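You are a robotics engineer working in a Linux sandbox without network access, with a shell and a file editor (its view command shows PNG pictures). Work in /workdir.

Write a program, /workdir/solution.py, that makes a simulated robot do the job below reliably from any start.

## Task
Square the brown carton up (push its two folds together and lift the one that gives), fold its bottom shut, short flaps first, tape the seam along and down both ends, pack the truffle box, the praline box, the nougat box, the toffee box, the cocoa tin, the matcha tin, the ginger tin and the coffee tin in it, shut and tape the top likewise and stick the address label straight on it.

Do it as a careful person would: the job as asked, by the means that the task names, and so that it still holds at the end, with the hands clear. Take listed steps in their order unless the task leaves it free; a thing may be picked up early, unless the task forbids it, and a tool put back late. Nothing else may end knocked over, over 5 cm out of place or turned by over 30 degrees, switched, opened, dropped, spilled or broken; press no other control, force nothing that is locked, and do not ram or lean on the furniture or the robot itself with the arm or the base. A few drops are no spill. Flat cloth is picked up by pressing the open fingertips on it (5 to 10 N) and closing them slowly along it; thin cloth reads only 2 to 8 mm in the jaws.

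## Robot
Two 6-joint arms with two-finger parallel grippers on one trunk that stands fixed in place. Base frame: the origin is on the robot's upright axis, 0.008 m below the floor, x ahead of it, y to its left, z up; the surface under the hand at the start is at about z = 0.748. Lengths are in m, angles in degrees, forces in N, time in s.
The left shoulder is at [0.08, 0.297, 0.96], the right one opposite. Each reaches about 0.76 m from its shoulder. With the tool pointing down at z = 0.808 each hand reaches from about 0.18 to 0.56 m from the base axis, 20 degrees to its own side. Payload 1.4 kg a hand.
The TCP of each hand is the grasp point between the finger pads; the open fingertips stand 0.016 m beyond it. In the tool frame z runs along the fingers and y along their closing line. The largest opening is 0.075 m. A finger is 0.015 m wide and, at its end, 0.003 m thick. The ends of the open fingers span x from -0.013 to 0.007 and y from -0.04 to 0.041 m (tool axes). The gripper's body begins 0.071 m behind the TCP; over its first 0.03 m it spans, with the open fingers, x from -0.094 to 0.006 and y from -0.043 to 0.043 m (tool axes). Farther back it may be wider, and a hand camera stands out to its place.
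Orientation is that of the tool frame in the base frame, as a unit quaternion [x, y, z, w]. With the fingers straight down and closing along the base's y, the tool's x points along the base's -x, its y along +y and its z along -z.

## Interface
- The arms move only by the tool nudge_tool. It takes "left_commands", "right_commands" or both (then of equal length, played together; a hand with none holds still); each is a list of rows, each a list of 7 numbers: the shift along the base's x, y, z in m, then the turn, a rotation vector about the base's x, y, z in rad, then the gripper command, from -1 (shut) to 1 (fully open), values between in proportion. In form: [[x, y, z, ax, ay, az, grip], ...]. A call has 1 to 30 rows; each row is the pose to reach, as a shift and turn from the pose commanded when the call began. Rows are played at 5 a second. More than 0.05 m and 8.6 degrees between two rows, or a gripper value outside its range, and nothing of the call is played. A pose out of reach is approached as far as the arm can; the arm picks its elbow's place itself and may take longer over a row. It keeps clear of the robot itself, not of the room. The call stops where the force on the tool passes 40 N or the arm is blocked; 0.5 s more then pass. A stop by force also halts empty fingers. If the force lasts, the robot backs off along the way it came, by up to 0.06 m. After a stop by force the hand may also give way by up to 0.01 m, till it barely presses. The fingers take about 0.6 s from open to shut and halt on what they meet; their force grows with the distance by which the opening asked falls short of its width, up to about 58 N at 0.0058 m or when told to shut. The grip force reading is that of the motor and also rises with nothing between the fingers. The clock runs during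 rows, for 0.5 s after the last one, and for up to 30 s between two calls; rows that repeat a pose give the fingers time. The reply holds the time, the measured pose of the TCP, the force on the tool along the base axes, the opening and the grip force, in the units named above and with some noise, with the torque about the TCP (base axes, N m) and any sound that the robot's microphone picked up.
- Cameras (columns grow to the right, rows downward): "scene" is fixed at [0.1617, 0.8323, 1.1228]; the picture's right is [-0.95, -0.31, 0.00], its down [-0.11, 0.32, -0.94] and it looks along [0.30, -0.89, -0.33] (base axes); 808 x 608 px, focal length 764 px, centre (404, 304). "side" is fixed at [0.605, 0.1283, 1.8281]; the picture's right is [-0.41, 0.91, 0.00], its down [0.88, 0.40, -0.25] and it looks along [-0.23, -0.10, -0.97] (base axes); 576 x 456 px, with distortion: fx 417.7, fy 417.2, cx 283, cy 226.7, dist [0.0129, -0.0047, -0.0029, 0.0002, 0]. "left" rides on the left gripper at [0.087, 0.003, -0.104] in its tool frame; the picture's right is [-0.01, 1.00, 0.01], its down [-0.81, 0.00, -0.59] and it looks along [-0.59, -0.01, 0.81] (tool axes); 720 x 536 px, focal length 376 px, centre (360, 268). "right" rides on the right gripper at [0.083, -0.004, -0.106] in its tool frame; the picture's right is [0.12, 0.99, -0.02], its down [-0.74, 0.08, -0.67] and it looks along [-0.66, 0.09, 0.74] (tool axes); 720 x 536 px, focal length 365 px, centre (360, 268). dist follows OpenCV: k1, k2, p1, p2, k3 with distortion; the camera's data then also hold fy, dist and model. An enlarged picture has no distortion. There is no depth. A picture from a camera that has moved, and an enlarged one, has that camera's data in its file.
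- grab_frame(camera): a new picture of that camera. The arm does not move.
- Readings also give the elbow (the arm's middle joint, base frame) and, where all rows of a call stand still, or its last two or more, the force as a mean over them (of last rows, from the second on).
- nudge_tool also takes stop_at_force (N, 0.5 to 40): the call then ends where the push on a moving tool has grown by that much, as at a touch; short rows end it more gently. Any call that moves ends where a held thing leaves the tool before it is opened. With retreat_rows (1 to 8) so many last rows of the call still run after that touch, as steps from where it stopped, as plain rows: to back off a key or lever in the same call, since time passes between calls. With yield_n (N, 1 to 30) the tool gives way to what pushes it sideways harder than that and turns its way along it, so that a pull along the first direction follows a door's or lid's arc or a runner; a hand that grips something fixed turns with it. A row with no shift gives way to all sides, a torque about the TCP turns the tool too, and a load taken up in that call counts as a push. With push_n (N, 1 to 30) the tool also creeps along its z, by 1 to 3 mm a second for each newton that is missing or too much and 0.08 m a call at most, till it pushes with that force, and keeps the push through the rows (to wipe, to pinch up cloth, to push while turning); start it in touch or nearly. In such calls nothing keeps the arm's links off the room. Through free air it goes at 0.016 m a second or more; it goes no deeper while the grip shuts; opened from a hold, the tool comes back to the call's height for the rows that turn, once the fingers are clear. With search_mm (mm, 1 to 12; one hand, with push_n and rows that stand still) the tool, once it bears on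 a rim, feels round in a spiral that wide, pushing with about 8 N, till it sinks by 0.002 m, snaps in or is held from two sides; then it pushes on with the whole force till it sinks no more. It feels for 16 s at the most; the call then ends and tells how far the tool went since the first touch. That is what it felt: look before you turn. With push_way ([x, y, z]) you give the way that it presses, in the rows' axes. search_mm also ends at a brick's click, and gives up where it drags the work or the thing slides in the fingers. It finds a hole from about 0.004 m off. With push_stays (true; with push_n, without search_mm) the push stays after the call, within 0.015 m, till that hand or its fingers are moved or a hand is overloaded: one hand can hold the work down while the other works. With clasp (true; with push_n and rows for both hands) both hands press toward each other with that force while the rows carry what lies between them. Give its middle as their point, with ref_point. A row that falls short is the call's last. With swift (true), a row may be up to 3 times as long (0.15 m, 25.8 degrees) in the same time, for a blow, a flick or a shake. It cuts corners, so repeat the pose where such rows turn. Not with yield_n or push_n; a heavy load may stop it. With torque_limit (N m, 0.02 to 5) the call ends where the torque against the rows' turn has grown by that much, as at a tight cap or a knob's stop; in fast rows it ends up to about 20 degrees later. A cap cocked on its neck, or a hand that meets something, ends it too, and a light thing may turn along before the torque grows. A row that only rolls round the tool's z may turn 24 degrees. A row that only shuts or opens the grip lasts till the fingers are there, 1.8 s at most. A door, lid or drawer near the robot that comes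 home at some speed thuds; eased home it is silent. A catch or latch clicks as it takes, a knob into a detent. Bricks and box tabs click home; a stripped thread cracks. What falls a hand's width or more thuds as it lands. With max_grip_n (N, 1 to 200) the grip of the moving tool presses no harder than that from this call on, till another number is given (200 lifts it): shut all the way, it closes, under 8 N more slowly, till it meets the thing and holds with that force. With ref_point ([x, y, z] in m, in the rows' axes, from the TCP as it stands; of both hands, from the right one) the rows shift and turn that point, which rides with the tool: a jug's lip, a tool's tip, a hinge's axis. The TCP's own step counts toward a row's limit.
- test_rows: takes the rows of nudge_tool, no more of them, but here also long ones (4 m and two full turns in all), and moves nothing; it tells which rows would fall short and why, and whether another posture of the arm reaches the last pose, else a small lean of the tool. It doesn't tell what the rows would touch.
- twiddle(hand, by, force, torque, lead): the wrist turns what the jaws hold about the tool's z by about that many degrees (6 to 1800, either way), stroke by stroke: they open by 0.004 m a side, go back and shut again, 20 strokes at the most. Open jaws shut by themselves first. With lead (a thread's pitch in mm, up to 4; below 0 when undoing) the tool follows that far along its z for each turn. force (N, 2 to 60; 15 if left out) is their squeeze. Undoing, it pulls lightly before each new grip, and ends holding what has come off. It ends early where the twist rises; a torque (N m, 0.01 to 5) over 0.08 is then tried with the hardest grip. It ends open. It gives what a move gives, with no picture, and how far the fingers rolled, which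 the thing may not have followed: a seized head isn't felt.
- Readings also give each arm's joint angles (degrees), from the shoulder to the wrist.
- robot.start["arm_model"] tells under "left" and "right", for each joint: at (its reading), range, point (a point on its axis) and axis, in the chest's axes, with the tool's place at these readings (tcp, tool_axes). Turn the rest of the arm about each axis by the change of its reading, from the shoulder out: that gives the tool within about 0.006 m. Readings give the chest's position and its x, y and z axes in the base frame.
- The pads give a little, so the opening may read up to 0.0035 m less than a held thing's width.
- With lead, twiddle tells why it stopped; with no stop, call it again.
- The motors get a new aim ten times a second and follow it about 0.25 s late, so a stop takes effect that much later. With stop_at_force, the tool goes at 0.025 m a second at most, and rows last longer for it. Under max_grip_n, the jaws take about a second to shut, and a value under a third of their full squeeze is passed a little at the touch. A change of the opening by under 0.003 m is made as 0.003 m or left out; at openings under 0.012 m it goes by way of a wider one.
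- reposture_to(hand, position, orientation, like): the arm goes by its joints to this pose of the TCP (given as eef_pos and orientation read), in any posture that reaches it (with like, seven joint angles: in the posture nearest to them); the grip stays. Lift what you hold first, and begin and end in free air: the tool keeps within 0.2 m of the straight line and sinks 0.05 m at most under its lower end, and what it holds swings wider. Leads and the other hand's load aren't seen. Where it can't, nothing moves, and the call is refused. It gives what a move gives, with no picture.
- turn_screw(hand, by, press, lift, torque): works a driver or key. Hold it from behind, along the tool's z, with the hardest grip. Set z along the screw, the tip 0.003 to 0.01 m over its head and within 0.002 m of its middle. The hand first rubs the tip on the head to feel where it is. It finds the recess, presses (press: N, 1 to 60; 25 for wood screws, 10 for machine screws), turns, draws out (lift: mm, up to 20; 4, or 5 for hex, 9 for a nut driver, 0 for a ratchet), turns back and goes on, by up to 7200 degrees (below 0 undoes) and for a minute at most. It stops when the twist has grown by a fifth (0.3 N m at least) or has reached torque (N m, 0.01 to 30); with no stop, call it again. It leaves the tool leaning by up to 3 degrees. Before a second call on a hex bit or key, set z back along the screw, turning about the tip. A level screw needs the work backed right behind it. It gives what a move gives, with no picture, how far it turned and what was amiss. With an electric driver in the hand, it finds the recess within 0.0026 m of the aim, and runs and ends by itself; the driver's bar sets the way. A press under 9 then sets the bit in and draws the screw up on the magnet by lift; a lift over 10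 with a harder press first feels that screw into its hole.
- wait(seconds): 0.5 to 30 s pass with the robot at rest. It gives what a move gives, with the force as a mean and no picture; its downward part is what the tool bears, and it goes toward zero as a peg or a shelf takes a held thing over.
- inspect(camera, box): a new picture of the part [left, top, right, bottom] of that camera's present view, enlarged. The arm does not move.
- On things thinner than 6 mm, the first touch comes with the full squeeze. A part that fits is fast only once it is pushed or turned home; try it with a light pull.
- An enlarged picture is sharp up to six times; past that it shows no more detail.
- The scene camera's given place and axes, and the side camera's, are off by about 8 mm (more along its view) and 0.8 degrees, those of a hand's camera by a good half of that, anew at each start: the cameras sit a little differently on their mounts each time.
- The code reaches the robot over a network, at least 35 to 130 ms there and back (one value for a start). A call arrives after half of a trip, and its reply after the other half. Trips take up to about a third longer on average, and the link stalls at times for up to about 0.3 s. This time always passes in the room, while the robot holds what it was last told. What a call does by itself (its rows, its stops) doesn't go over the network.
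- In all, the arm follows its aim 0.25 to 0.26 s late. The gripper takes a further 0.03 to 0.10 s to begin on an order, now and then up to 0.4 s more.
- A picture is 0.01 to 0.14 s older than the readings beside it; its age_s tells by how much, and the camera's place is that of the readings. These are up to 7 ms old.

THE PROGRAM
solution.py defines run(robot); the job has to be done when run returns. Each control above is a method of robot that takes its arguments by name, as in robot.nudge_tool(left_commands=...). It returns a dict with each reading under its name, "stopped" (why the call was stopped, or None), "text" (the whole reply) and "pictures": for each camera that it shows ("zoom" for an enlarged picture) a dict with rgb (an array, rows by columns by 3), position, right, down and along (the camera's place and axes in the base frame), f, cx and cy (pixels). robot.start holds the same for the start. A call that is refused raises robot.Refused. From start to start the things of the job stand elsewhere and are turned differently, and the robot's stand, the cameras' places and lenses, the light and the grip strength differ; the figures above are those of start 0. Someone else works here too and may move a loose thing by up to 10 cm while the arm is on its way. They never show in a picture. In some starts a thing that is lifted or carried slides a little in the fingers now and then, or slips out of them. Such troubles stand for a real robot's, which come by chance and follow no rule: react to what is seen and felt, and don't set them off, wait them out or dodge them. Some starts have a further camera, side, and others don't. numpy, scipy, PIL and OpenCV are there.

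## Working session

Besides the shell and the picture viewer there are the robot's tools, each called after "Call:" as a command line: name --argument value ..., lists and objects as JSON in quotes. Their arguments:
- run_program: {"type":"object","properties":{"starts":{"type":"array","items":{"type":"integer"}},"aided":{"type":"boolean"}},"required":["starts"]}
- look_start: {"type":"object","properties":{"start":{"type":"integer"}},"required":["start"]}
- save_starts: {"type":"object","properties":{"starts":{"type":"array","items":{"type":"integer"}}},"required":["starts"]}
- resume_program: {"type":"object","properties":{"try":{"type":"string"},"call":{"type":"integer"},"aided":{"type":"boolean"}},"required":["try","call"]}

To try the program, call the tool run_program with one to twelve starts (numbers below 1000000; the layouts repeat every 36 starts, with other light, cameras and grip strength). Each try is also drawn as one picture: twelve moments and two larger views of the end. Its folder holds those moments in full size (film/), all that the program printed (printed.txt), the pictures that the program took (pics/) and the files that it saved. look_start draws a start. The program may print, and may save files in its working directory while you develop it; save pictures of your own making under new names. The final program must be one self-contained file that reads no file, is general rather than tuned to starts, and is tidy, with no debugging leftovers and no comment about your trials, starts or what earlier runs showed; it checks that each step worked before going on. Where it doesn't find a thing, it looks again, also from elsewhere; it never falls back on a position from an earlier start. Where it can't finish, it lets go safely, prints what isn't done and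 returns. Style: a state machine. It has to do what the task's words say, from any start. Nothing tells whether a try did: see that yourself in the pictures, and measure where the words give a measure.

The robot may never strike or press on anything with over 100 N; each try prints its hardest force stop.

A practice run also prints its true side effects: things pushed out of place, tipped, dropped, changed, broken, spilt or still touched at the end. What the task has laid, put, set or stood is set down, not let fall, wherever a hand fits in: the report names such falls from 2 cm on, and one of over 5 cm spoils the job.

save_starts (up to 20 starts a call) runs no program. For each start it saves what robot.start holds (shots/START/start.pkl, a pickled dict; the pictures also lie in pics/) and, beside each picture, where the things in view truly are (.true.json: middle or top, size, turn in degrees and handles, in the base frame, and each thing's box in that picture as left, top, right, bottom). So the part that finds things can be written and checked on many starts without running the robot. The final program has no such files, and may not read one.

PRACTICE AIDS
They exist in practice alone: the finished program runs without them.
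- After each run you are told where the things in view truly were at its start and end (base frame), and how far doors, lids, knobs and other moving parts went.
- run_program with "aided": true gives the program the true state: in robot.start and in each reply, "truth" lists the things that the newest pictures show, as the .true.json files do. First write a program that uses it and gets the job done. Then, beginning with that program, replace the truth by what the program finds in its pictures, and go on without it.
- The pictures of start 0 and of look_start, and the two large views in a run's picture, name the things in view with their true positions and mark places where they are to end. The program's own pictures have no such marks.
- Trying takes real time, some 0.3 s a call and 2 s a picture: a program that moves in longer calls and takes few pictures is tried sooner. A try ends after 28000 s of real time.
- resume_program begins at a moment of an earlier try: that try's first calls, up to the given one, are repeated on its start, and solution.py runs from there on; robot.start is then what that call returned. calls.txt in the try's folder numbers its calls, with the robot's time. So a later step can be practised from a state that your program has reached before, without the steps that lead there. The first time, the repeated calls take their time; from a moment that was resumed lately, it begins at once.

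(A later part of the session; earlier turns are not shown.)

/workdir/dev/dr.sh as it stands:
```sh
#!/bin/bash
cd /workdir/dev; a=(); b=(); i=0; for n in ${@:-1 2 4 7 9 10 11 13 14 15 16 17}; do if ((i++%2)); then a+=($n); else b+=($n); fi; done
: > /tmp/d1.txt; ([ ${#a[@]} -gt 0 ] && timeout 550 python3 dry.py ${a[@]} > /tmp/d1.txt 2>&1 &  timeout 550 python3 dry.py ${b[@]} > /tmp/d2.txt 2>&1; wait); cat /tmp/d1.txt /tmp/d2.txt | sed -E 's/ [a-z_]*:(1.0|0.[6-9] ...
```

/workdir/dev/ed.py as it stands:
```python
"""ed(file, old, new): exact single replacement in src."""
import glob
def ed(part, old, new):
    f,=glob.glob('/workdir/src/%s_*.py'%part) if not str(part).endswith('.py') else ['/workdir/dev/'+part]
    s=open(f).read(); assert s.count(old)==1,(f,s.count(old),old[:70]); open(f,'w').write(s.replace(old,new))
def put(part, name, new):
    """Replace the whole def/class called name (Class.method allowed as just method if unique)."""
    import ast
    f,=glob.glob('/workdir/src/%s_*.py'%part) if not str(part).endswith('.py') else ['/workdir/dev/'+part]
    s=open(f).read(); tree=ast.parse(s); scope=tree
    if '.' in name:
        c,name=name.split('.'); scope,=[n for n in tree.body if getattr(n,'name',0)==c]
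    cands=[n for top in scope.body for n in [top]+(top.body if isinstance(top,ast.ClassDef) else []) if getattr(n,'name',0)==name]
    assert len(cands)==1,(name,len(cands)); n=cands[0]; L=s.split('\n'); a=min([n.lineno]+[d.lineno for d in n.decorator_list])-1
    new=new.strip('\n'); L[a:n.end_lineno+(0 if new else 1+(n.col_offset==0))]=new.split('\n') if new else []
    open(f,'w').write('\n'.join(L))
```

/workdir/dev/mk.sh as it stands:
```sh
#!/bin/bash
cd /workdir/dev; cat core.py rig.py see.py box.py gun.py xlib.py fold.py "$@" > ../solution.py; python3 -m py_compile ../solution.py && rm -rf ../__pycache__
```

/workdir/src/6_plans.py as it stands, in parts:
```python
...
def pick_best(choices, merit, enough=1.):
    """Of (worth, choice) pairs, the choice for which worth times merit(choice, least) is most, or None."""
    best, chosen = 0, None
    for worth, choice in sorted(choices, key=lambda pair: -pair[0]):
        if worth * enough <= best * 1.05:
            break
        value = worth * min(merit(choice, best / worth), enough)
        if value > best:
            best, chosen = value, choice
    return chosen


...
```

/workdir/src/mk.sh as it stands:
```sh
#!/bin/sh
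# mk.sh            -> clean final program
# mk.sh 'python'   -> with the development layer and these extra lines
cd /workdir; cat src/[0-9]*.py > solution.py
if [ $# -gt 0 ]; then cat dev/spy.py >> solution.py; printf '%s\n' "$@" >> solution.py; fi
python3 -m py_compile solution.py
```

```bash
cd /workdir; dev/q <<'E'
from ed import *
ed(6,"        if value > best:\n            best, chosen = value, choice","        if value > best + 1e-6:\n            best, chosen = value, choice")
E
src/mk.sh; dev/dr.sh 3 17 2 9; cat dev/dry.py
```

```text
17 ok cpu 31 sim 1717 g g g g GUN1(.42,-.53,36) square:.3 S(.55,.17,-93) C(.50,.17,-93) C(.42,-.13,-46) stand:.4 g g S(.40,-.13,-76) turn_over:.4/5s C(.42,.05,-120) set_up:.4 pack:.3 C(.48,-.13,-44) S(.52,-.10,-44) label:.4 S(.46,-.04,-44)
9 ok cpu 29 sim 1649 g g g N D GUN1(.32,-.70,20) C(.42,-.13,-46) S(.40,-.13,-76) turn_over:.4/6s C(.40,.02,-120) set_up:.5 g pack:.3 C(.48,-.13,-44) S(.40,.02,-89) label:.4/4s
3 ok cpu 45 sim 1577 g g GUN1(.53,-.54,36) C(.43,-.13,-46) g S(.43,-.13,-76) turn_over:.4/5s C(.36,.04,-116) pack:.3 C(.48,-.13,-44) S(.40,-.04,-29)/21s
2 ok cpu 27 sim 1797 g g g g GUN1(.29,-.58,20) square:.3 S(.52,.05,-83) C(.47,.04,-83) C(.45,-.15,-46) stand:.4 g g g g g D g D g gather:.0 S(.43,-.16,-76) turn_over:.4/5s C(.44,.04,-96) pack:.2 C(.48,-.13,-44) S(.46,-.10,-59) S(.46,-.07,-59)
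"""Dry run: ideal robot, beliefs are true."""
from u import *
import u, traceback
class Fake:
    class Refused(Exception): pass
    def __init__(s,n):
        s.start=dict(start_of(n)); s.t=0
        s.P={h:Pose(s.start[h+'_eef_pos'],Rotation.from_quat(s.start[h+'_orientation']).as_matrix()) for h in ('left','right')}; s.w={h:.075 for h in s.P}
    def nudge_tool(s,**k):
        r=dict(stopped=None,text='heard: rip')
        for h in s.P:
            if h+'_commands' in k:
                c=k[h+'_commands'][-1]; n=len(k[h+'_commands'])
                s.P[h]=Pose(s.P[h].p+c[:3],expm(c[3:6])@s.P[h].R); s.w[h]=(c[6]+1)/2*.075
            r.update({h+'_eef_pos':s.P[h].p,h+'_orientation':Rotation.from_matrix(s.P[h].R).as_quat(),h+'_ft_force':np.zeros(3),h+'_gripper_width':max(s.w[h],s.job.want.get(h,0)),h+'_gripper_force':0})
        s.t+=n*.2+.7
        return r
STIFFNESS[:]=1e6
Label.refine=lambda s,v,g: setattr(s,"pose",g) or True
class Dry(Job):
    def __init__(s,n,lay):
        s.want={}; f=Fake(n); f.job=s; super().__init__(f); s.lay=lay; s.out=[]
    def calibrate(s):
        L=s.lay; s.table=Table.__new__(Table); s.table.pose=flat(*L['table']); s.table.z=L['carton'][2]
        s.carton=Carton(corner=2).placed(L['carton'][:3],L['carton'][3],True)
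    def find(s,t,views): t.pose=flat((*s.lay[t.name.replace('tape ','').replace('label ','')][0][:2],s.table.z),s.lay[t.name.replace('tape ','').replace('label ','')][1]); return True
    def relocate(s,t,arm,g): t.pose=g; s.want.clear(); s.out.append('D'); return True
    def bare_spots(s): return 0
    def review_goods(s): list(s.tour(s.left,np.mean([g.pose.p for g in s.goods],0)))
    def look(s,arm=None):
        s.robot.t+=2; v=View.__new__(View); v.doubt=0; v.given=v.pose=Pose(); return v
    def fit_carton(s,views,guess,*a): return (1.3 if guess is s.carton else .5),guess,{v:Pose() for v in views}
    def confirm(s,t,arm):
        if t is not s.feeder and s.state!='return_gun' or t is s.gun and norm(t.pose.p-s.gun_home.p)>.01: s.want[arm.name]=.046 if isinstance(t,Good) else .02
        return Pose()
    def nudge_gun(s):
        s.gun.refine=lambda *a: True; s.out.append('N'); super().nudge_gun(); s.want.clear()
    def release(s,arm,o): s.want.pop(arm.name,0); super().release(arm,o)
    def approach(s,*steps,**k):
        s.low=min([s.low]+[st.merit for st in steps]); super().approach(*steps,**k)
    def shift_good(s,g,*a): s.out.append('g'); super().shift_good(g,*a)
    def turn_gun(s,*a): super().turn_gun(*a); s.out.append('GUN%d(%.2f,%.2f,%.0f)'%(s.gun_turned,*s.gun.pose.p[:2],s.gun.pose.yaw))
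    def slide(s,g): super().slide(g); s.out.append('S(%.2f,%.2f,%.0f)'%(*g.foot[:2],g.pose.yaw))
    def see_roller(s): return Z
    def carry_toward(s,*t): super().carry_toward(*t); s.out.append('C(%.2f,%.2f,%.0f)'%(*s.carton.pose.p[:2],s.carton.pose.yaw))
def dry(n,lay,tb=False):
    j=Dry(n%100,lay); t0=time.time(); last=None
    try:
        while j.state:
            if j.state!=last: j.low=1; t1=time.time(); last=j.state; k=0
            j.state=getattr(j,j.state)(); k+=1
            check(k<25,'loop')
            if j.state!=last: j.out.append('%s:%.1f'%(last,j.low)+('/%.0fs'%(time.time()-t1) if time.time()-t1>3 else ''))
        r='ok'
    except Trouble as e:
        r='FAIL %s: %s @%s'%(j.state,e,[f.name for f in traceback.extract_tb(e.__traceback__)][2:-1])
    print(n,r,'cpu %.0f sim %.0f'%(time.time()-t0,j.robot.t),' '.join(j.out),flush=True)
    return j
LAY=pickle.load(open('/workdir/dev/layouts.pkl','rb'))
if __name__=='__main__':
    for n in map(int,sys.argv[1:]) if sys.argv[1:] else LAY: dry(n,LAY[n])
```

```bash
cd /workdir; src/mk.sh "def UNTIL(job): return sum(job.failures.values())>12 or job.n>1900"
```

```text
(no output)
```

Call:
run_program --starts '[18,19,20,21,22,23,24,25]'

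```text
start 18: the program ran to its end; ended at 1666 s after 1016 calls; force stops 0; side effects: none; picture: runs/114_start18/film.png
truly, at the start (base frame, m): brown carton middle [0.442, 0.023, 0.745], turned -84.0 degrees; truffle box middle [0.652, 0.363, 0.761], turned 21.0 degrees; brown carton inside top [0.397, 0.019, 0.826], turned -84.0 degrees; praline box middle [0.315, 0.267, 0.761], turned -94.0 degrees; nougat box middle [0.591, 0.239, 0.761], turned -50.0 degrees; toffee box middle [0.339, 0.345, 0.761], turned -179.0 degrees; cocoa tin middle [0.359, 0.438, 0.761], turned -59.0 degrees; matcha tin middle [0.484, 0.328, 0.761], turned 76.0 degrees; ginger tin middle [0.422, 0.436, 0.761], turned -155.0 degrees; coffee tin middle [0.638, 0.085, 0.761], turned 37.0 degrees; address label middle [0.461, -0.463, 0.818], turned -91.0 degrees; red tape gun middle [0.453, -0.325, 0.772], turned 14.0 degrees; label feeder middle [0.494, -0.464, 0.78], turned -91.0 degrees; brown carton right bottom flap middle [0.373, -0.179, 0.748], turned to -0.0 degrees (shut 90.0, open 0.0); brown carton left bottom flap middle [0.351, 0.05, 0.751], turned to 0.0 degrees (shut 90.0, open 0.0); brown carton back bottom flap middle [0.366, -0.145, 0.754], turned to 0.0 degrees (shut 90.0, open 0.0)
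truly, at the end (base frame, m): brown carton middle [0.433, -0.159, 0.795], turned 132.0 degrees; truffle box middle [0.548, -0.081, 0.767], turned -46.0 degrees; brown carton inside top [0.493, -0.104, 0.751], turned 132.0 degrees; praline box middle [0.466, -0.158, 0.767], turned -137.0 degrees; nougat box middle [0.432, -0.121, 0.767], turned 43.0 degrees; toffee box middle [0.515, -0.044, 0.767], turned -46.0 degrees; matcha tin middle [0.465, -0.136, 0.803], turned 113.0 degrees; coffee tin middle [0.509, -0.117, 0.767], turned -5.0 degrees; address label middle [0.454, -0.133, 0.848], turned 42.0 degrees; label feeder middle [0.494, -0.464, 0.78], turned -91.0 degrees; red tape gun middle [0.45, -0.337, 0.772], turned 13.0 degrees; brown carton front top flap middle [0.463, -0.131, 0.846], turned to 90.2 degrees (shut 90.0, open 0.0); brown carton left top flap middle [0.541, -0.159, 0.842], turned to 90.0 degrees (shut 90.0, open 0.0); brown carton left wall middle [0.57, -0.188, 0.795], turned to 87.6 degrees (shut 90.0, open 0.0); brown carton front bottom flap middle [0.463, -0.131, 0.745], turned to 90.0 degrees (shut 90.0, open 0.0); brown carton left bottom flap middle [0.541, -0.159, 0.748], turned to 89.7 degrees (shut 90.0, open 0.0)
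truly, parts that move: brown carton right bottom flap turns from 90 (shut) to 0 (open) degrees: -0 at the start, -0.1 to 155.4 on the way, 89.7 at the end; brown carton left bottom flap turns from 90 (shut) to 0 (open) degrees: 0 at the start, -0.4 to 163.5 on the way, 89.7 at the end; brown carton back bottom flap turns from 90 (shut) to 0 (open) degrees: 0 at the start, -12.3 to 90.3 on the way, 90 at the end; brown carton back wall turns from 90 (shut) to 0 (open) degrees: 178 at the start, 84.8 to 178 on the way, 92.4 at the end; brown carton front bottom flap turns from 90 (shut) to 0 (open) degrees: 0 at the start, -0.5 to 90.4 on the way, 90 at the end; brown carton right wall turns from 90 (shut) to 0 (open) degrees: 2 at the start, 2 to 128.4 on the way, 87.6 at the end; brown carton left wall turns from 90 (shut) to 0 (open) degrees: 2 at the start, 2 to 135 on the way, 87.6 at the end; brown carton left top flap turns from 90 (shut) to 0 (open) degrees: 0 at the start, -1.1 to 158.3 on the way, 90 at the end
done 7 {('pack', 3, 0): 1, ('pack', 3, 6): 1, ('return_gun', 7, 8): 1} 1016

start 19: the program ran to its end; ended at 1622 s after 1032 calls; force stops 2, the hardest at 55 N; side effects: none; picture: runs/114_start19/film.png
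truly, at the start (base frame, m): brown carton middle [0.384, 0.155, 0.744], turned -73.0 degrees; truffle box middle [0.269, 0.327, 0.76], turned -170.0 degrees; brown carton inside top [0.342, 0.141, 0.826], turned -73.0 degrees; praline box middle [0.608, 0.138, 0.76], turned -50.0 degrees; nougat box middle [0.555, 0.471, 0.76], turned 29.0 degrees; toffee box middle [0.468, 0.406, 0.76], turned 89.0 degrees; cocoa tin middle [0.269, 0.424, 0.761], turned -67.0 degrees; matcha tin middle [0.289, 0.534, 0.761], turned -170.0 degrees; ginger tin middle [0.627, 0.275, 0.761], turned 98.0 degrees; coffee tin middle [0.348, 0.402, 0.761], turned -29.0 degrees; address label middle [0.435, -0.362, 0.818], turned -90.0 degrees; brown carton back bottom flap middle [0.345, -0.025, 0.754], turned to 0.0 degrees (shut 90.0, open 0.0); brown carton front bottom flap middle [0.297, 0.127, 0.744], turned to 0.0 degrees (shut 90.0, open 0.0); brown carton left bottom flap middle [0.29, 0.162, 0.751], turned to 0.0 degrees (shut 90.0, open 0.0); brown carton back wall middle [0.432, 0.002, 0.754], turned to 178.0 degrees (shut 90.0, open 0.0); brown carton left wall middle [0.374, 0.188, 0.751], turned to 2.0 degrees (shut 90.0, open 0.0)
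truly, at the end (base frame, m): brown carton middle [0.578, -0.005, 0.795], turned -43.0 degrees; truffle box middle [0.545, -0.009, 0.766], turned -133.0 degrees; brown carton inside top [0.522, -0.065, 0.75], turned -43.0 degrees; praline box middle [0.466, -0.089, 0.767], turned 48.0 degrees; nougat box middle [0.581, -0.043, 0.767], turned -43.0 degrees; toffee box middle [0.506, -0.119, 0.766], turned 48.0 degrees; cocoa tin middle [0.506, -0.052, 0.767], turned 8.0 degrees; matcha tin middle [0.551, -0.039, 0.803], turned 127.0 degrees; ginger tin middle [0.501, -0.101, 0.803], turned 139.0 degrees; coffee tin middle [0.549, -0.077, 0.767], turned -83.0 degrees; address label middle [0.491, -0.099, 0.847], turned 48.0 degrees; label feeder middle [0.468, -0.362, 0.78], turned -90.0 degrees; red tape gun middle [0.422, -0.262, 0.771], turned 18.0 degrees; brown carton back wall middle [0.471, -0.129, 0.795], turned to 92.4 degrees (shut 90.0, open 0.0); brown carton back top flap middle [0.499, -0.099, 0.845], turned to 90.3 degrees (shut 90.0, open 0.0); brown carton right top flap middle [0.579, -0.121, 0.839], turned to 94.5 degrees (shut 90.0, open 0.0)
truly, parts that move: brown carton back bottom flap turns from 90 (shut) to 0 (open) degrees: 0 at the start, -14.9 to 90.4 on the way, 90 at the end; brown carton front bottom flap turns from 90 (shut) to 0 (open) degrees: 0 at the start, 0 to 90.4 on the way, 90 at the end; brown carton left bottom flap turns from 90 (shut) to 0 (open) degrees: 0 at the start, -0.5 to 162.1 on the way, 89.7 at the end; brown carton back wall turns from 90 (shut) to 0 (open) degrees: 178 at the start, 86.1 to 178 on the way, 92.4 at the end; brown carton left wall turns from 90 (shut) to 0 (open) degrees: 2 at the start, 2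 to 135 on the way, 87.6 at the end; brown carton back top flap turns from 90 (shut) to 0 (open) degrees: 0 at the start, -9.2 to 90.4 on the way, 90.3 at the end; brown carton left top flap turns from 90 (shut) to 0 (open) degrees: 0 at the start, -0.9 to 163.1 on the way, 92.3 at the end; brown carton right bottom flap turns from 90 (shut) to 0 (open) degrees: -0 at the start, -0.1 to 157.6 on the way, 89.8 at the end
done 7 {('return_gun', 7, 8): 6} 1032

start 20: the program ran to its end; ended at 1981 s after 1171 calls; force stops 0; side effects: none; picture: runs/114_start20/film.png
truly, at the start (base frame, m): brown carton middle [0.433, 0.081, 0.745], turned -93.0 degrees; truffle box middle [0.445, 0.57, 0.762], turned 60.0 degrees; brown carton inside top [0.388, 0.083, 0.827], turned -93.0 degrees; praline box middle [0.558, 0.275, 0.762], turned -111.0 degrees; nougat box middle [0.674, 0.324, 0.762], turned -161.0 degrees; toffee box middle [0.489, 0.368, 0.762], turned 86.0 degrees; cocoa tin middle [0.663, 0.247, 0.762], turned 21.0 degrees; matcha tin middle [0.468, 0.494, 0.762], turned -45.0 degrees; ginger tin middle [0.596, 0.02, 0.762], turned 144.0 degrees; coffee tin middle [0.609, 0.506, 0.762], turned -67.0 degrees; address label middle [0.547, -0.433, 0.819], turned -87.0 degrees; brown carton back bottom flap middle [0.333, -0.074, 0.755], turned to 0.0 degrees (shut 90.0, open 0.0); brown carton front bottom flap middle [0.341, 0.086, 0.745], turned to 0.0 degrees (shut 90.0, open 0.0); brown carton back wall middle [0.424, -0.079, 0.755], turned to 178.0 degrees (shut 90.0, open 0.0); brown carton left bottom flap middle [0.347, 0.121, 0.752], turned to 0.0 degrees (shut 90.0, open 0.0); brown carton left wall middle [0.434,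 0.116, 0.752], turned to 2.0 degrees (shut 90.0, open 0.0)
truly, at the end (base frame, m): brown carton middle [0.413, -0.161, 0.796], turned 136.0 degrees; truffle box middle [0.446, -0.157, 0.767], turned -43.0 degrees; brown carton inside top [0.47, -0.102, 0.751], turned 136.0 degrees; praline box middle [0.486, -0.042, 0.767], turned -42.0 degrees; nougat box middle [0.523, -0.075, 0.768], turned 137.0 degrees; toffee box middle [0.41, -0.123, 0.768], turned 137.0 degrees; cocoa tin middle [0.451, -0.083, 0.768], turned 156.0 degrees; matcha tin middle [0.445, -0.136, 0.804], turned -33.0 degrees; ginger tin middle [0.488, -0.116, 0.768], turned 97.0 degrees; coffee tin middle [0.5, -0.074, 0.804], turned 162.0 degrees; address label middle [0.439, -0.133, 0.849], turned 45.0 degrees; label feeder middle [0.579, -0.432, 0.781], turned -86.0 degrees; brown carton front top flap middle [0.441, -0.131, 0.846], turned to 90.3 degrees (shut 90.0, open 0.0); brown carton left top flap middle [0.521, -0.153, 0.84], turned to 93.8 degrees (shut 90.0, open 0.0); brown carton left wall middle [0.552, -0.18, 0.796], turned to 87.6 degrees (shut 90.0, open 0.0); brown carton front bottom flap middle [0.441, -0.131, 0.745], turned to 90.0 degrees (shut 90.0, open 0.0)
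truly, parts that move: brown carton back bottom flap turns from 90 (shut) to 0 (open) degrees: 0 at the start, -11.6 to 90.4 on the way, 90 at the end; brown carton front bottom flap turns from 90 (shut) to 0 (open) degrees: 0 at the start, -0.6 to 90.4 on the way, 90 at the end; brown carton back wall turns from 90 (shut) to 0 (open) degrees: 178 at the start, 86.2 to 178 on the way, 92.4 at the end; brown carton left bottom flap turns from 90 (shut) to 0 (open) degrees: 0 at the start, -0.2 to 163.4 on the way, 89.7 at the end; brown carton left wall turns from 90 (shut) to 0 (open) degrees: 2 at the start, 2 to 135 on the way, 87.6 at the end; brown carton back top flap turns from 90 (shut) to 0 (open) degrees: 0 at the start, -9.1 to 90.4 on the way, 90.3 at the end; brown carton right bottom flap turns from 90 (shut) to 0 (open) degrees: -0 at the start, -0.1 to 158 on the way, 89.7 at the end; brown carton right wall turns from 90 (shut) to 0 (open) degrees: 2 at the start, 2 to 130.7 on the way, 87.6 at the end
done 7 {('prepare', 0, 0): 3, ('pack', 3, 7): 2, ('tape', 5, 8): 2} 1171

start 21: the program ran to its end; ended at 1635 s after 992 calls; force stops 1, the hardest at 52 N; side effects: none; picture: runs/114_start21/film.png
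truly, at the start (base frame, m): brown carton middle [0.457, 0.169, 0.734], turned -93.0 degrees; truffle box middle [0.707, 0.349, 0.75], turned 2.0 degrees; brown carton inside top [0.412, 0.171, 0.815], turned -93.0 degrees; praline box middle [0.551, 0.579, 0.75], turned -89.0 degrees; nougat box middle [0.542, 0.335, 0.75], turned -119.0 degrees; toffee box middle [0.362, 0.427, 0.75], turned 7.0 degrees; cocoa tin middle [0.439, 0.396, 0.75], turned -94.0 degrees; matcha tin middle [0.617, 0.311, 0.75], turned 17.0 degrees; ginger tin middle [0.637, 0.022, 0.75], turned 13.0 degrees; coffee tin middle [0.66, 0.222, 0.75], turned 117.0 degrees; address label middle [0.566, -0.371, 0.807], turned -114.0 degrees; brown carton back bottom flap middle [0.358, 0.014, 0.743], turned to 0.0 degrees (shut 90.0, open 0.0); brown carton right bottom flap middle [0.36, -0.021, 0.737], turned to -0.0 degrees (shut 90.0, open 0.0); brown carton back wall middle [0.449, 0.009, 0.743], turned to 178.0 degrees (shut 90.0, open 0.0); brown carton right wall middle [0.447, -0.026, 0.737], turned to 2.0 degrees (shut 90.0, open 0.0); brown carton left bottom flap middle [0.371, 0.208, 0.74], turned to 0.0 degrees (shut 90.0, open 0.0)
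truly, at the end (base frame, m): brown carton middle [0.478, -0.049, 0.784], turned -78.0 degrees; truffle box middle [0.457, -0.081, 0.756], turned -76.0 degrees; praline box middle [0.447, -0.032, 0.756], turned 14.0 degrees; nougat box middle [0.348, -0.105, 0.756], turned 102.0 degrees; toffee box middle [0.338, -0.057, 0.756], turned 102.0 degrees; matcha tin middle [0.359, -0.082, 0.792], turned 103.0 degrees; ginger tin middle [0.395, -0.045, 0.756], turned 113.0 degrees; coffee tin middle [0.437, -0.063, 0.792], turned 21.0 degrees; address label middle [0.36, -0.085, 0.837], turned 10.0 degrees; brown carton right wall middle [0.422, -0.183, 0.784], turned to 87.6 degrees (shut 90.0, open 0.0); brown carton right top flap middle [0.413, -0.144, 0.828], turned to 94.5 degrees (shut 90.0, open 0.0); label feeder middle [0.596, -0.384, 0.769], turned -114.0 degrees; brown carton back top flap middle [0.359, -0.08, 0.835], turned to 90.3 degrees (shut 90.0, open 0.0); brown carton back wall middle [0.319, -0.089, 0.784], turned to 92.4 degrees (shut 90.0, open 0.0); red tape gun middle [0.535, -0.198, 0.761], turned 16.0 degrees; brown carton front top flap middle [0.438, -0.057, 0.835], turned to 90.3 degrees (shut 90.0, open 0.0)
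truly, parts that move: brown carton back bottom flap turns from 90 (shut) to 0 (open) degrees: 0 at the start, -13.9 to 90.3 on the way, 90 at the end; brown carton right bottom flap turns from 90 (shut) to 0 (open) degrees: -0 at the start, -0 to 156.6 on the way, 89.7 at the end; brown carton back wall turns from 90 (shut) to 0 (open) degrees: 178 at the start, 48.1 to 178 on the way, 92.4 at the end; brown carton right wall turns from 90 (shut) to 0 (open) degrees: 2 at the start, 2 to 134.4 on the way, 87.6 at the end; brown carton left bottom flap turns from 90 (shut) to 0 (open) degrees: 0 at the start, -0.1 to 155.4 on the way, 89.7 at the end; brown carton left wall turns from 90 (shut) to 0 (open) degrees: 2 at the start, 2 to 131.9 on the way, 87.6 at the end; brown carton front bottom flap turns from 90 (shut) to 0 (open) degrees: 0 at the start, 0 to 90.3 on the way, 90 at the end; brown carton left top flap turns from 90 (shut) to 0 (open) degrees: 0 at the start, -0.6 to 161.9 on the way, 93.5 at the end
done 7 {('pack', 3, 2): 1} 992

start 22: the program ran to its end; ended at 1692 s after 1016 calls; force stops 0; side effects: none; picture: runs/114_start22/film.png
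truly, at the start (base frame, m): brown carton middle [0.444, 0.029, 0.749], turned -96.0 degrees; truffle box middle [0.593, 0.365, 0.765], turned 72.0 degrees; brown carton inside top [0.4, 0.033, 0.831], turned -96.0 degrees; praline box middle [0.275, -0.038, 0.765], turned 7.0 degrees; nougat box middle [0.495, 0.199, 0.765], turned -179.0 degrees; toffee box middle [0.492, 0.289, 0.765], turned 3.0 degrees; cocoa tin middle [0.431, 0.405, 0.766], turned 40.0 degrees; matcha tin middle [0.685, 0.186, 0.766], turned 53.0 degrees; ginger tin middle [0.373, 0.221, 0.766], turned 0.0 degrees; coffee tin middle [0.575, 0.184, 0.766], turned 120.0 degrees; address label middle [0.385, -0.539, 0.822], turned -60.0 degrees; brown carton back bottom flap middle [0.338, -0.121, 0.758], turned to 0.0 degrees (shut 90.0, open 0.0); brown carton right bottom flap middle [0.339, -0.157, 0.752], turned to -0.0 degrees (shut 90.0, open 0.0); brown carton front bottom flap middle [0.354, 0.038, 0.749], turned to 0.0 degrees (shut 90.0, open 0.0); brown carton left bottom flap middle [0.361, 0.072, 0.756], turned to 0.0 degrees (shut 90.0, open 0.0); brown carton back wall middle [0.429, -0.13, 0.758], turned to 178.0 degrees (shut 90.0, open 0.0)
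truly, at the end (base frame, m): brown carton middle [0.53, -0.07, 0.8], turned -44.0 degrees; truffle box middle [0.45, -0.186, 0.771], turned -134.0 degrees; brown carton inside top [0.472, -0.128, 0.755], turned -44.0 degrees; praline box middle [0.415, -0.151, 0.772], turned 136.0 degrees; nougat box middle [0.493, -0.071, 0.771], turned -133.0 degrees; toffee box middle [0.53, -0.106, 0.771], turned 46.0 degrees; cocoa tin middle [0.503, -0.102, 0.807], turned -29.0 degrees; matcha tin middle [0.491, -0.146, 0.771], turned 2.0 degrees; ginger tin middle [0.455, -0.112, 0.772], turned 135.0 degrees; coffee tin middle [0.45, -0.165, 0.807], turned 179.0 degrees; address label middle [0.443, -0.159, 0.852], turned 46.0 degrees; label feeder middle [0.414, -0.523, 0.785], turned -60.0 degrees; brown carton back wall middle [0.42, -0.191, 0.799], turned to 92.4 degrees (shut 90.0, open 0.0); red tape gun middle [0.511, -0.339, 0.776], turned 8.0 degrees; brown carton back top flap middle [0.448, -0.162, 0.85], turned to 90.3 degrees (shut 90.0, open 0.0); brown carton right top flap middle [0.528, -0.185, 0.844], turned to 93.0 degrees (shut 90.0, open 0.0)
truly, parts that move: brown carton back bottom flap turns from 90 (shut) to 0 (open) degrees: 0 at the start, -12 to 90.3 on the way, 90 at the end; brown carton right bottom flap turns from 90 (shut) to 0 (open) degrees: -0 at the start, -0.5 to 157.2 on the way, 89.7 at the end; brown carton front bottom flap turns from 90 (shut) to 0 (open) degrees: 0 at the start, -0.5 to 90.4 on the way, 90 at the end; brown carton left bottom flap turns from 90 (shut) to 0 (open) degrees: 0 at the start, -0.3 to 161.4 on the way, 89.7 at the end; brown carton back wall turns from 90 (shut) to 0 (open) degrees: 178 at the start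, 85.7 to 178 on the way, 92.4 at the end; brown carton right wall turns from 90 (shut) to 0 (open) degrees: 2 at the start, 2 to 135 on the way, 87.6 at the end; brown carton left wall turns from 90 (shut) to 0 (open) degrees: 2 at the start, 2 to 135 on the way, 87.6 at the end; brown carton left top flap turns from 90 (shut) to 0 (open) degrees: 0 at the start, -1.1 to 163.3 on the way, 94.9 at the end
done 7 {('stand', 0, 0): 1, ('pack', 3, 0): 1} 1016

start 23: the program ran to its end; ended at 924 s after 509 calls; force stops 0; side effects: none; picture: runs/114_start23/film.png
truly, at the start (base frame, m): brown carton middle [0.325, -0.17, 0.741], turned -127.0 degrees; truffle box middle [0.712, 0.026, 0.757], turned 81.0 degrees; brown carton inside top [0.289, -0.143, 0.823], turned -127.0 degrees; praline box middle [0.51, -0.202, 0.757], turned 93.0 degrees; nougat box middle [0.625, 0.035, 0.757], turned 25.0 degrees; toffee box middle [0.46, 0.103, 0.757], turned -140.0 degrees; cocoa tin middle [0.524, 0.174, 0.758], turned -158.0 degrees; matcha tin middle [0.589, -0.178, 0.758], turned -147.0 degrees; ginger tin middle [0.507, -0.068, 0.758], turned 133.0 degrees; coffee tin middle [0.421, 0.164, 0.758], turned -91.0 degrees; address label middle [0.033, -0.586, 0.814], turned -128.0 degrees; brown carton back top flap middle [0.303, -0.352, 0.75], turned to 0.0 degrees (shut 90.0, open 0.0); brown carton back wall middle [0.23, -0.298, 0.75], turned to 178.0 degrees (shut 90.0, open 0.0); brown carton front top flap middle [0.399, -0.224, 0.741], turned to 0.0 degrees (shut 90.0, open 0.0); brown carton left top flap middle [0.416, -0.193, 0.748], turned to 0.0 degrees (shut 90.0, open 0.0); brown carton back bottom flap middle [0.157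, -0.244, 0.75], turned to 0.0 degrees (shut 90.0, open 0.0)
truly, at the end (base frame, m): brown carton middle [0.325, -0.17, 0.741], turned -127.0 degrees; truffle box middle [0.712, 0.026, 0.757], turned 81.0 degrees; brown carton inside top [0.289, -0.143, 0.823], turned -127.0 degrees; praline box middle [0.51, -0.202, 0.757], turned 93.0 degrees; nougat box middle [0.625, 0.035, 0.757], turned 25.0 degrees; toffee box middle [0.46, 0.103, 0.757], turned -140.0 degrees; cocoa tin middle [0.524, 0.174, 0.758], turned -158.0 degrees; matcha tin middle [0.589, -0.178, 0.758], turned -147.0 degrees; ginger tin middle [0.507, -0.068, 0.758], turned 133.0 degrees; coffee tin middle [0.421, 0.164, 0.758], turned -91.0 degrees; address label middle [0.033, -0.586, 0.814], turned -128.0 degrees; brown carton back top flap middle [0.303, -0.352, 0.75], turned to 0.0 degrees (shut 90.0, open 0.0); red tape gun middle [0.115, -0.47, 0.768], turned -23.0 degrees; brown carton back wall middle [0.23, -0.298, 0.75], turned to 178.0 degrees (shut 90.0, open 0.0); carton leaflet middle [0.571, -0.47, 0.872], turned -128.0 degrees; brown carton right bottom flap middle [0.139, -0.274, 0.744], turned to -0.0 degrees (shut 90.0, open 0.0)
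truly, parts that move: brown carton back top flap turns from 90 (shut) to 0 (open) degrees: 0 at the start, 0 to 0 on the way, 0 at the end; brown carton back wall turns from 90 (shut) to 0 (open) degrees: 178 at the start, 178 to 178 on the way, 178 at the end; brown carton front top flap turns from 90 (shut) to 0 (open) degrees: 0 at the start, 0 to 0 on the way, 0 at the end; brown carton left top flap turns from 90 (shut) to 0 (open) degrees: 0 at the start, 0 to 0 on the way, 0 at the end; brown carton back bottom flap turns from 90 (shut) to 0 (open) degrees: 0 at the start, 0 to 0 on the way, 0 at the end; brown carton left wall turns from 90 (shut) to 0 (open) degrees: 2 at the start, 2 to 2 on the way, 2 at the end; brown carton left bottom flap turns from 90 (shut) to 0 (open) degrees: 0 at the start, 0 to 0 on the way, 0 at the end; brown carton front bottom flap turns from 90 (shut) to 0 (open) degrees: 0 at the start, 0 to 0 on the way, 0 at the end
done 0 {('survey', 0, 0): 6} 509

start 24: the program ran to its end; ended at 1277 s after 733 calls; force stops 0; side effects: none; picture: runs/114_start24/film.png
truly, at the start (base frame, m): brown carton middle [0.421, -0.076, 0.732], turned -75.0 degrees; truffle box middle [0.463, 0.389, 0.749], turned -94.0 degrees; brown carton inside top [0.378, -0.087, 0.814], turned -75.0 degrees; praline box middle [0.681, -0.093, 0.749], turned 97.0 degrees; nougat box middle [0.47, 0.148, 0.749], turned 78.0 degrees; toffee box middle [0.592, 0.35, 0.749], turned -115.0 degrees; cocoa tin middle [0.679, 0.21, 0.749], turned 123.0 degrees; matcha tin middle [0.431, 0.28, 0.749], turned 174.0 degrees; ginger tin middle [0.595, 0.132, 0.749], turned 145.0 degrees; coffee tin middle [0.401, 0.159, 0.749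], turned 60.0 degrees; address label middle [0.43, -0.578, 0.806], turned -118.0 degrees; brown carton front bottom flap middle [0.333, -0.099, 0.732], turned to 0.0 degrees (shut 90.0, open 0.0); brown carton left bottom flap middle [0.328, -0.064, 0.739], turned to 0.0 degrees (shut 90.0, open 0.0); brown carton left wall middle [0.412, -0.042, 0.739], turned to 2.0 degrees (shut 90.0, open 0.0); brown carton back bottom flap middle [0.374, -0.254, 0.742], turned to 0.0 degrees (shut 90.0, open 0.0); brown carton back wall middle [0.463, -0.23, 0.742], turned to 178.0 degrees (shut 90.0, open 0.0)
truly, at the end (base frame, m): brown carton middle [0.464, -0.072, 0.783], turned -119.0 degrees; truffle box middle [0.355, 0.017, 0.755], turned -119.0 degrees; brown carton inside top [0.392, -0.033, 0.738], turned -119.0 degrees; praline box middle [0.681, -0.093, 0.749], turned 97.0 degrees; nougat box middle [0.425, -0.082, 0.755], turned -25.0 degrees; toffee box middle [0.451, -0.036, 0.755], turned -117.0 degrees; cocoa tin middle [0.338, 0.331, 0.749], turned 122.0 degrees; matcha tin middle [0.431, 0.28, 0.749], turned 174.0 degrees; ginger tin middle [0.331, 0.246, 0.749], turned 126.0 degrees; coffee tin middle [0.401, 0.159, 0.749], turned 60.0 degrees; address label middle [0.43, -0.578, 0.806], turned -118.0 degrees; red tape gun middle [0.434, -0.412, 0.76], turned -26.0 degrees; brown carton right top flap middle [0.334, -0.138, 0.871], turned to -0.1 degrees (shut 90.0, open 0.0); label feeder middle [0.459, -0.593, 0.768], turned -118.0 degrees; brown carton right wall middle [0.334, -0.138, 0.783], turned to 87.6 degrees (shut 90.0, open 0.0); brown carton front top flap middle [0.465, -0.072, 0.874], turned to -1.2 degrees (shut 90.0, open 0.0)
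truly, parts that move: brown carton front bottom flap turns from 90 (shut) to 0 (open) degrees: 0 at the start, -1 to 90.3 on the way, 90.1 at the end; brown carton left bottom flap turns from 90 (shut) to 0 (open) degrees: 0 at the start, -0.2 to 152.9 on the way, 89.9 at the end; brown carton left wall turns from 90 (shut) to 0 (open) degrees: 2 at the start, 2 to 125.2 on the way, 87.6 at the end; brown carton back bottom flap turns from 90 (shut) to 0 (open) degrees: 0 at the start, -14.5 to 90.3 on the way, 90.2 at the end; brown carton back wall turns from 90 (shut) to 0 (open) degrees: 178 at the start, 88 to 178 on the way, 92.4 at the end; brown carton right bottom flap turns from 90 (shut) to 0 (open) degrees: -0 at the start, -1 to 152.8 on the way, 89.9 at the end; brown carton back top flap turns from 90 (shut) to 0 (open) degrees: 0 at the start, -2 to 1.1 on the way, -1.4 at the end; brown carton right top flap turns from 90 (shut) to 0 (open) degrees: -0 at the start, -0.1 to -0 on the way, -0.1 at the end
done 3 {('fold', 1, 0): 1, ('gather', 3, 0): 4, ('pack', 3, 3): 6} 733

start 25: the program ran to its end; ended at 251 s after 132 calls; force stops 0; side effects: none; picture: runs/114_start25/film.png
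truly, at the start (base frame, m): brown carton middle [0.527, 0.136, 0.747], turned -109.0 degrees; truffle box middle [0.686, 0.039, 0.763], turned 100.0 degrees; brown carton inside top [0.485, 0.151, 0.829], turned -109.0 degrees; praline box middle [0.639, 0.302, 0.763], turned 132.0 degrees; nougat box middle [0.361, 0.156, 0.763], turned 175.0 degrees; toffee box middle [0.732, 0.2, 0.763], turned 33.0 degrees; cocoa tin middle [0.543, 0.365, 0.764], turned -73.0 degrees; matcha tin middle [0.655, 0.394, 0.764], turned -110.0 degrees; ginger tin middle [0.464, 0.41, 0.764], turned 73.0 degrees; coffee tin middle [0.399, 0.478, 0.764], turned -46.0 degrees; address label middle [0.546, -0.455, 0.821], turned -90.0 degrees; brown carton back bottom flap middle [0.389, 0.015, 0.757], turned to 0.0 degrees (shut 90.0, open 0.0); brown carton right bottom flap middle [0.381, -0.02, 0.75], turned to -0.0 degrees (shut 90.0, open 0.0); brown carton left bottom flap middle [0.456, 0.198, 0.754], turned to 0.0 degrees (shut 90.0, open 0.0); brown carton front bottom flap middle [0.441, 0.166, 0.747], turned to 0.0 degrees (shut 90.0, open 0.0); brown carton back wall middle [0.475, -0.015, 0.757], turned to 178.0 degrees (shut 90.0, open 0.0)
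truly, at the end (base frame, m): brown carton middle [0.527, 0.136, 0.747], turned -109.0 degrees; truffle box middle [0.686, 0.039, 0.763], turned 100.0 degrees; brown carton inside top [0.485, 0.151, 0.829], turned -109.0 degrees; praline box middle [0.639, 0.302, 0.763], turned 132.0 degrees; nougat box middle [0.361, 0.156, 0.763], turned 175.0 degrees; toffee box middle [0.732, 0.2, 0.763], turned 33.0 degrees; cocoa tin middle [0.543, 0.365, 0.764], turned -73.0 degrees; matcha tin middle [0.655, 0.394, 0.764], turned -110.0 degrees; ginger tin middle [0.464, 0.41, 0.764], turned 73.0 degrees; coffee tin middle [0.399, 0.478, 0.764], turned -46.0 degrees; address label middle [0.546, -0.455, 0.821], turned -90.0 degrees; label feeder middle [0.579, -0.454, 0.783], turned -90.0 degrees; brown carton left bottom flap middle [0.456, 0.198, 0.754], turned to 0.0 degrees (shut 90.0, open 0.0); brown carton front bottom flap middle [0.441, 0.166, 0.747], turned to 0.0 degrees (shut 90.0, open 0.0); brown carton left wall middle [0.539, 0.169, 0.754], turned to 2.0 degrees (shut 90.0, open 0.0); red tape gun middle [0.615, -0.293, 0.774], turned -3.0 degrees
truly, parts that move: brown carton back bottom flap turns from 90 (shut) to 0 (open) degrees: 0 at the start, 0 to 0 on the way, 0 at the end; brown carton right bottom flap turns from 90 (shut) to 0 (open) degrees: -0 at the start, -0 to -0 on the way, -0 at the end; brown carton left bottom flap turns from 90 (shut) to 0 (open) degrees: 0 at the start, 0 to 0 on the way, 0 at the end; brown carton front bottom flap turns from 90 (shut) to 0 (open) degrees: 0 at the start, 0 to 0 on the way, 0 at the end; brown carton back wall turns from 90 (shut) to 0 (open) degrees: 178 at the start, 178 to 178 on the way, 178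 at the end; brown carton back top flap turns from 90 (shut) to 0 (open) degrees: 0 at the start, 0 to 0 on the way, 0 at the end; brown carton right wall turns from 90 (shut) to 0 (open) degrees: 2 at the start, 2 to 2 on the way, 2 at the end; brown carton right top flap turns from 90 (shut) to 0 (open) degrees: -0 at the start, -0 to -0 on the way, -0 at the end
done 0 {('prepare', 0, 0): 6} 132
```

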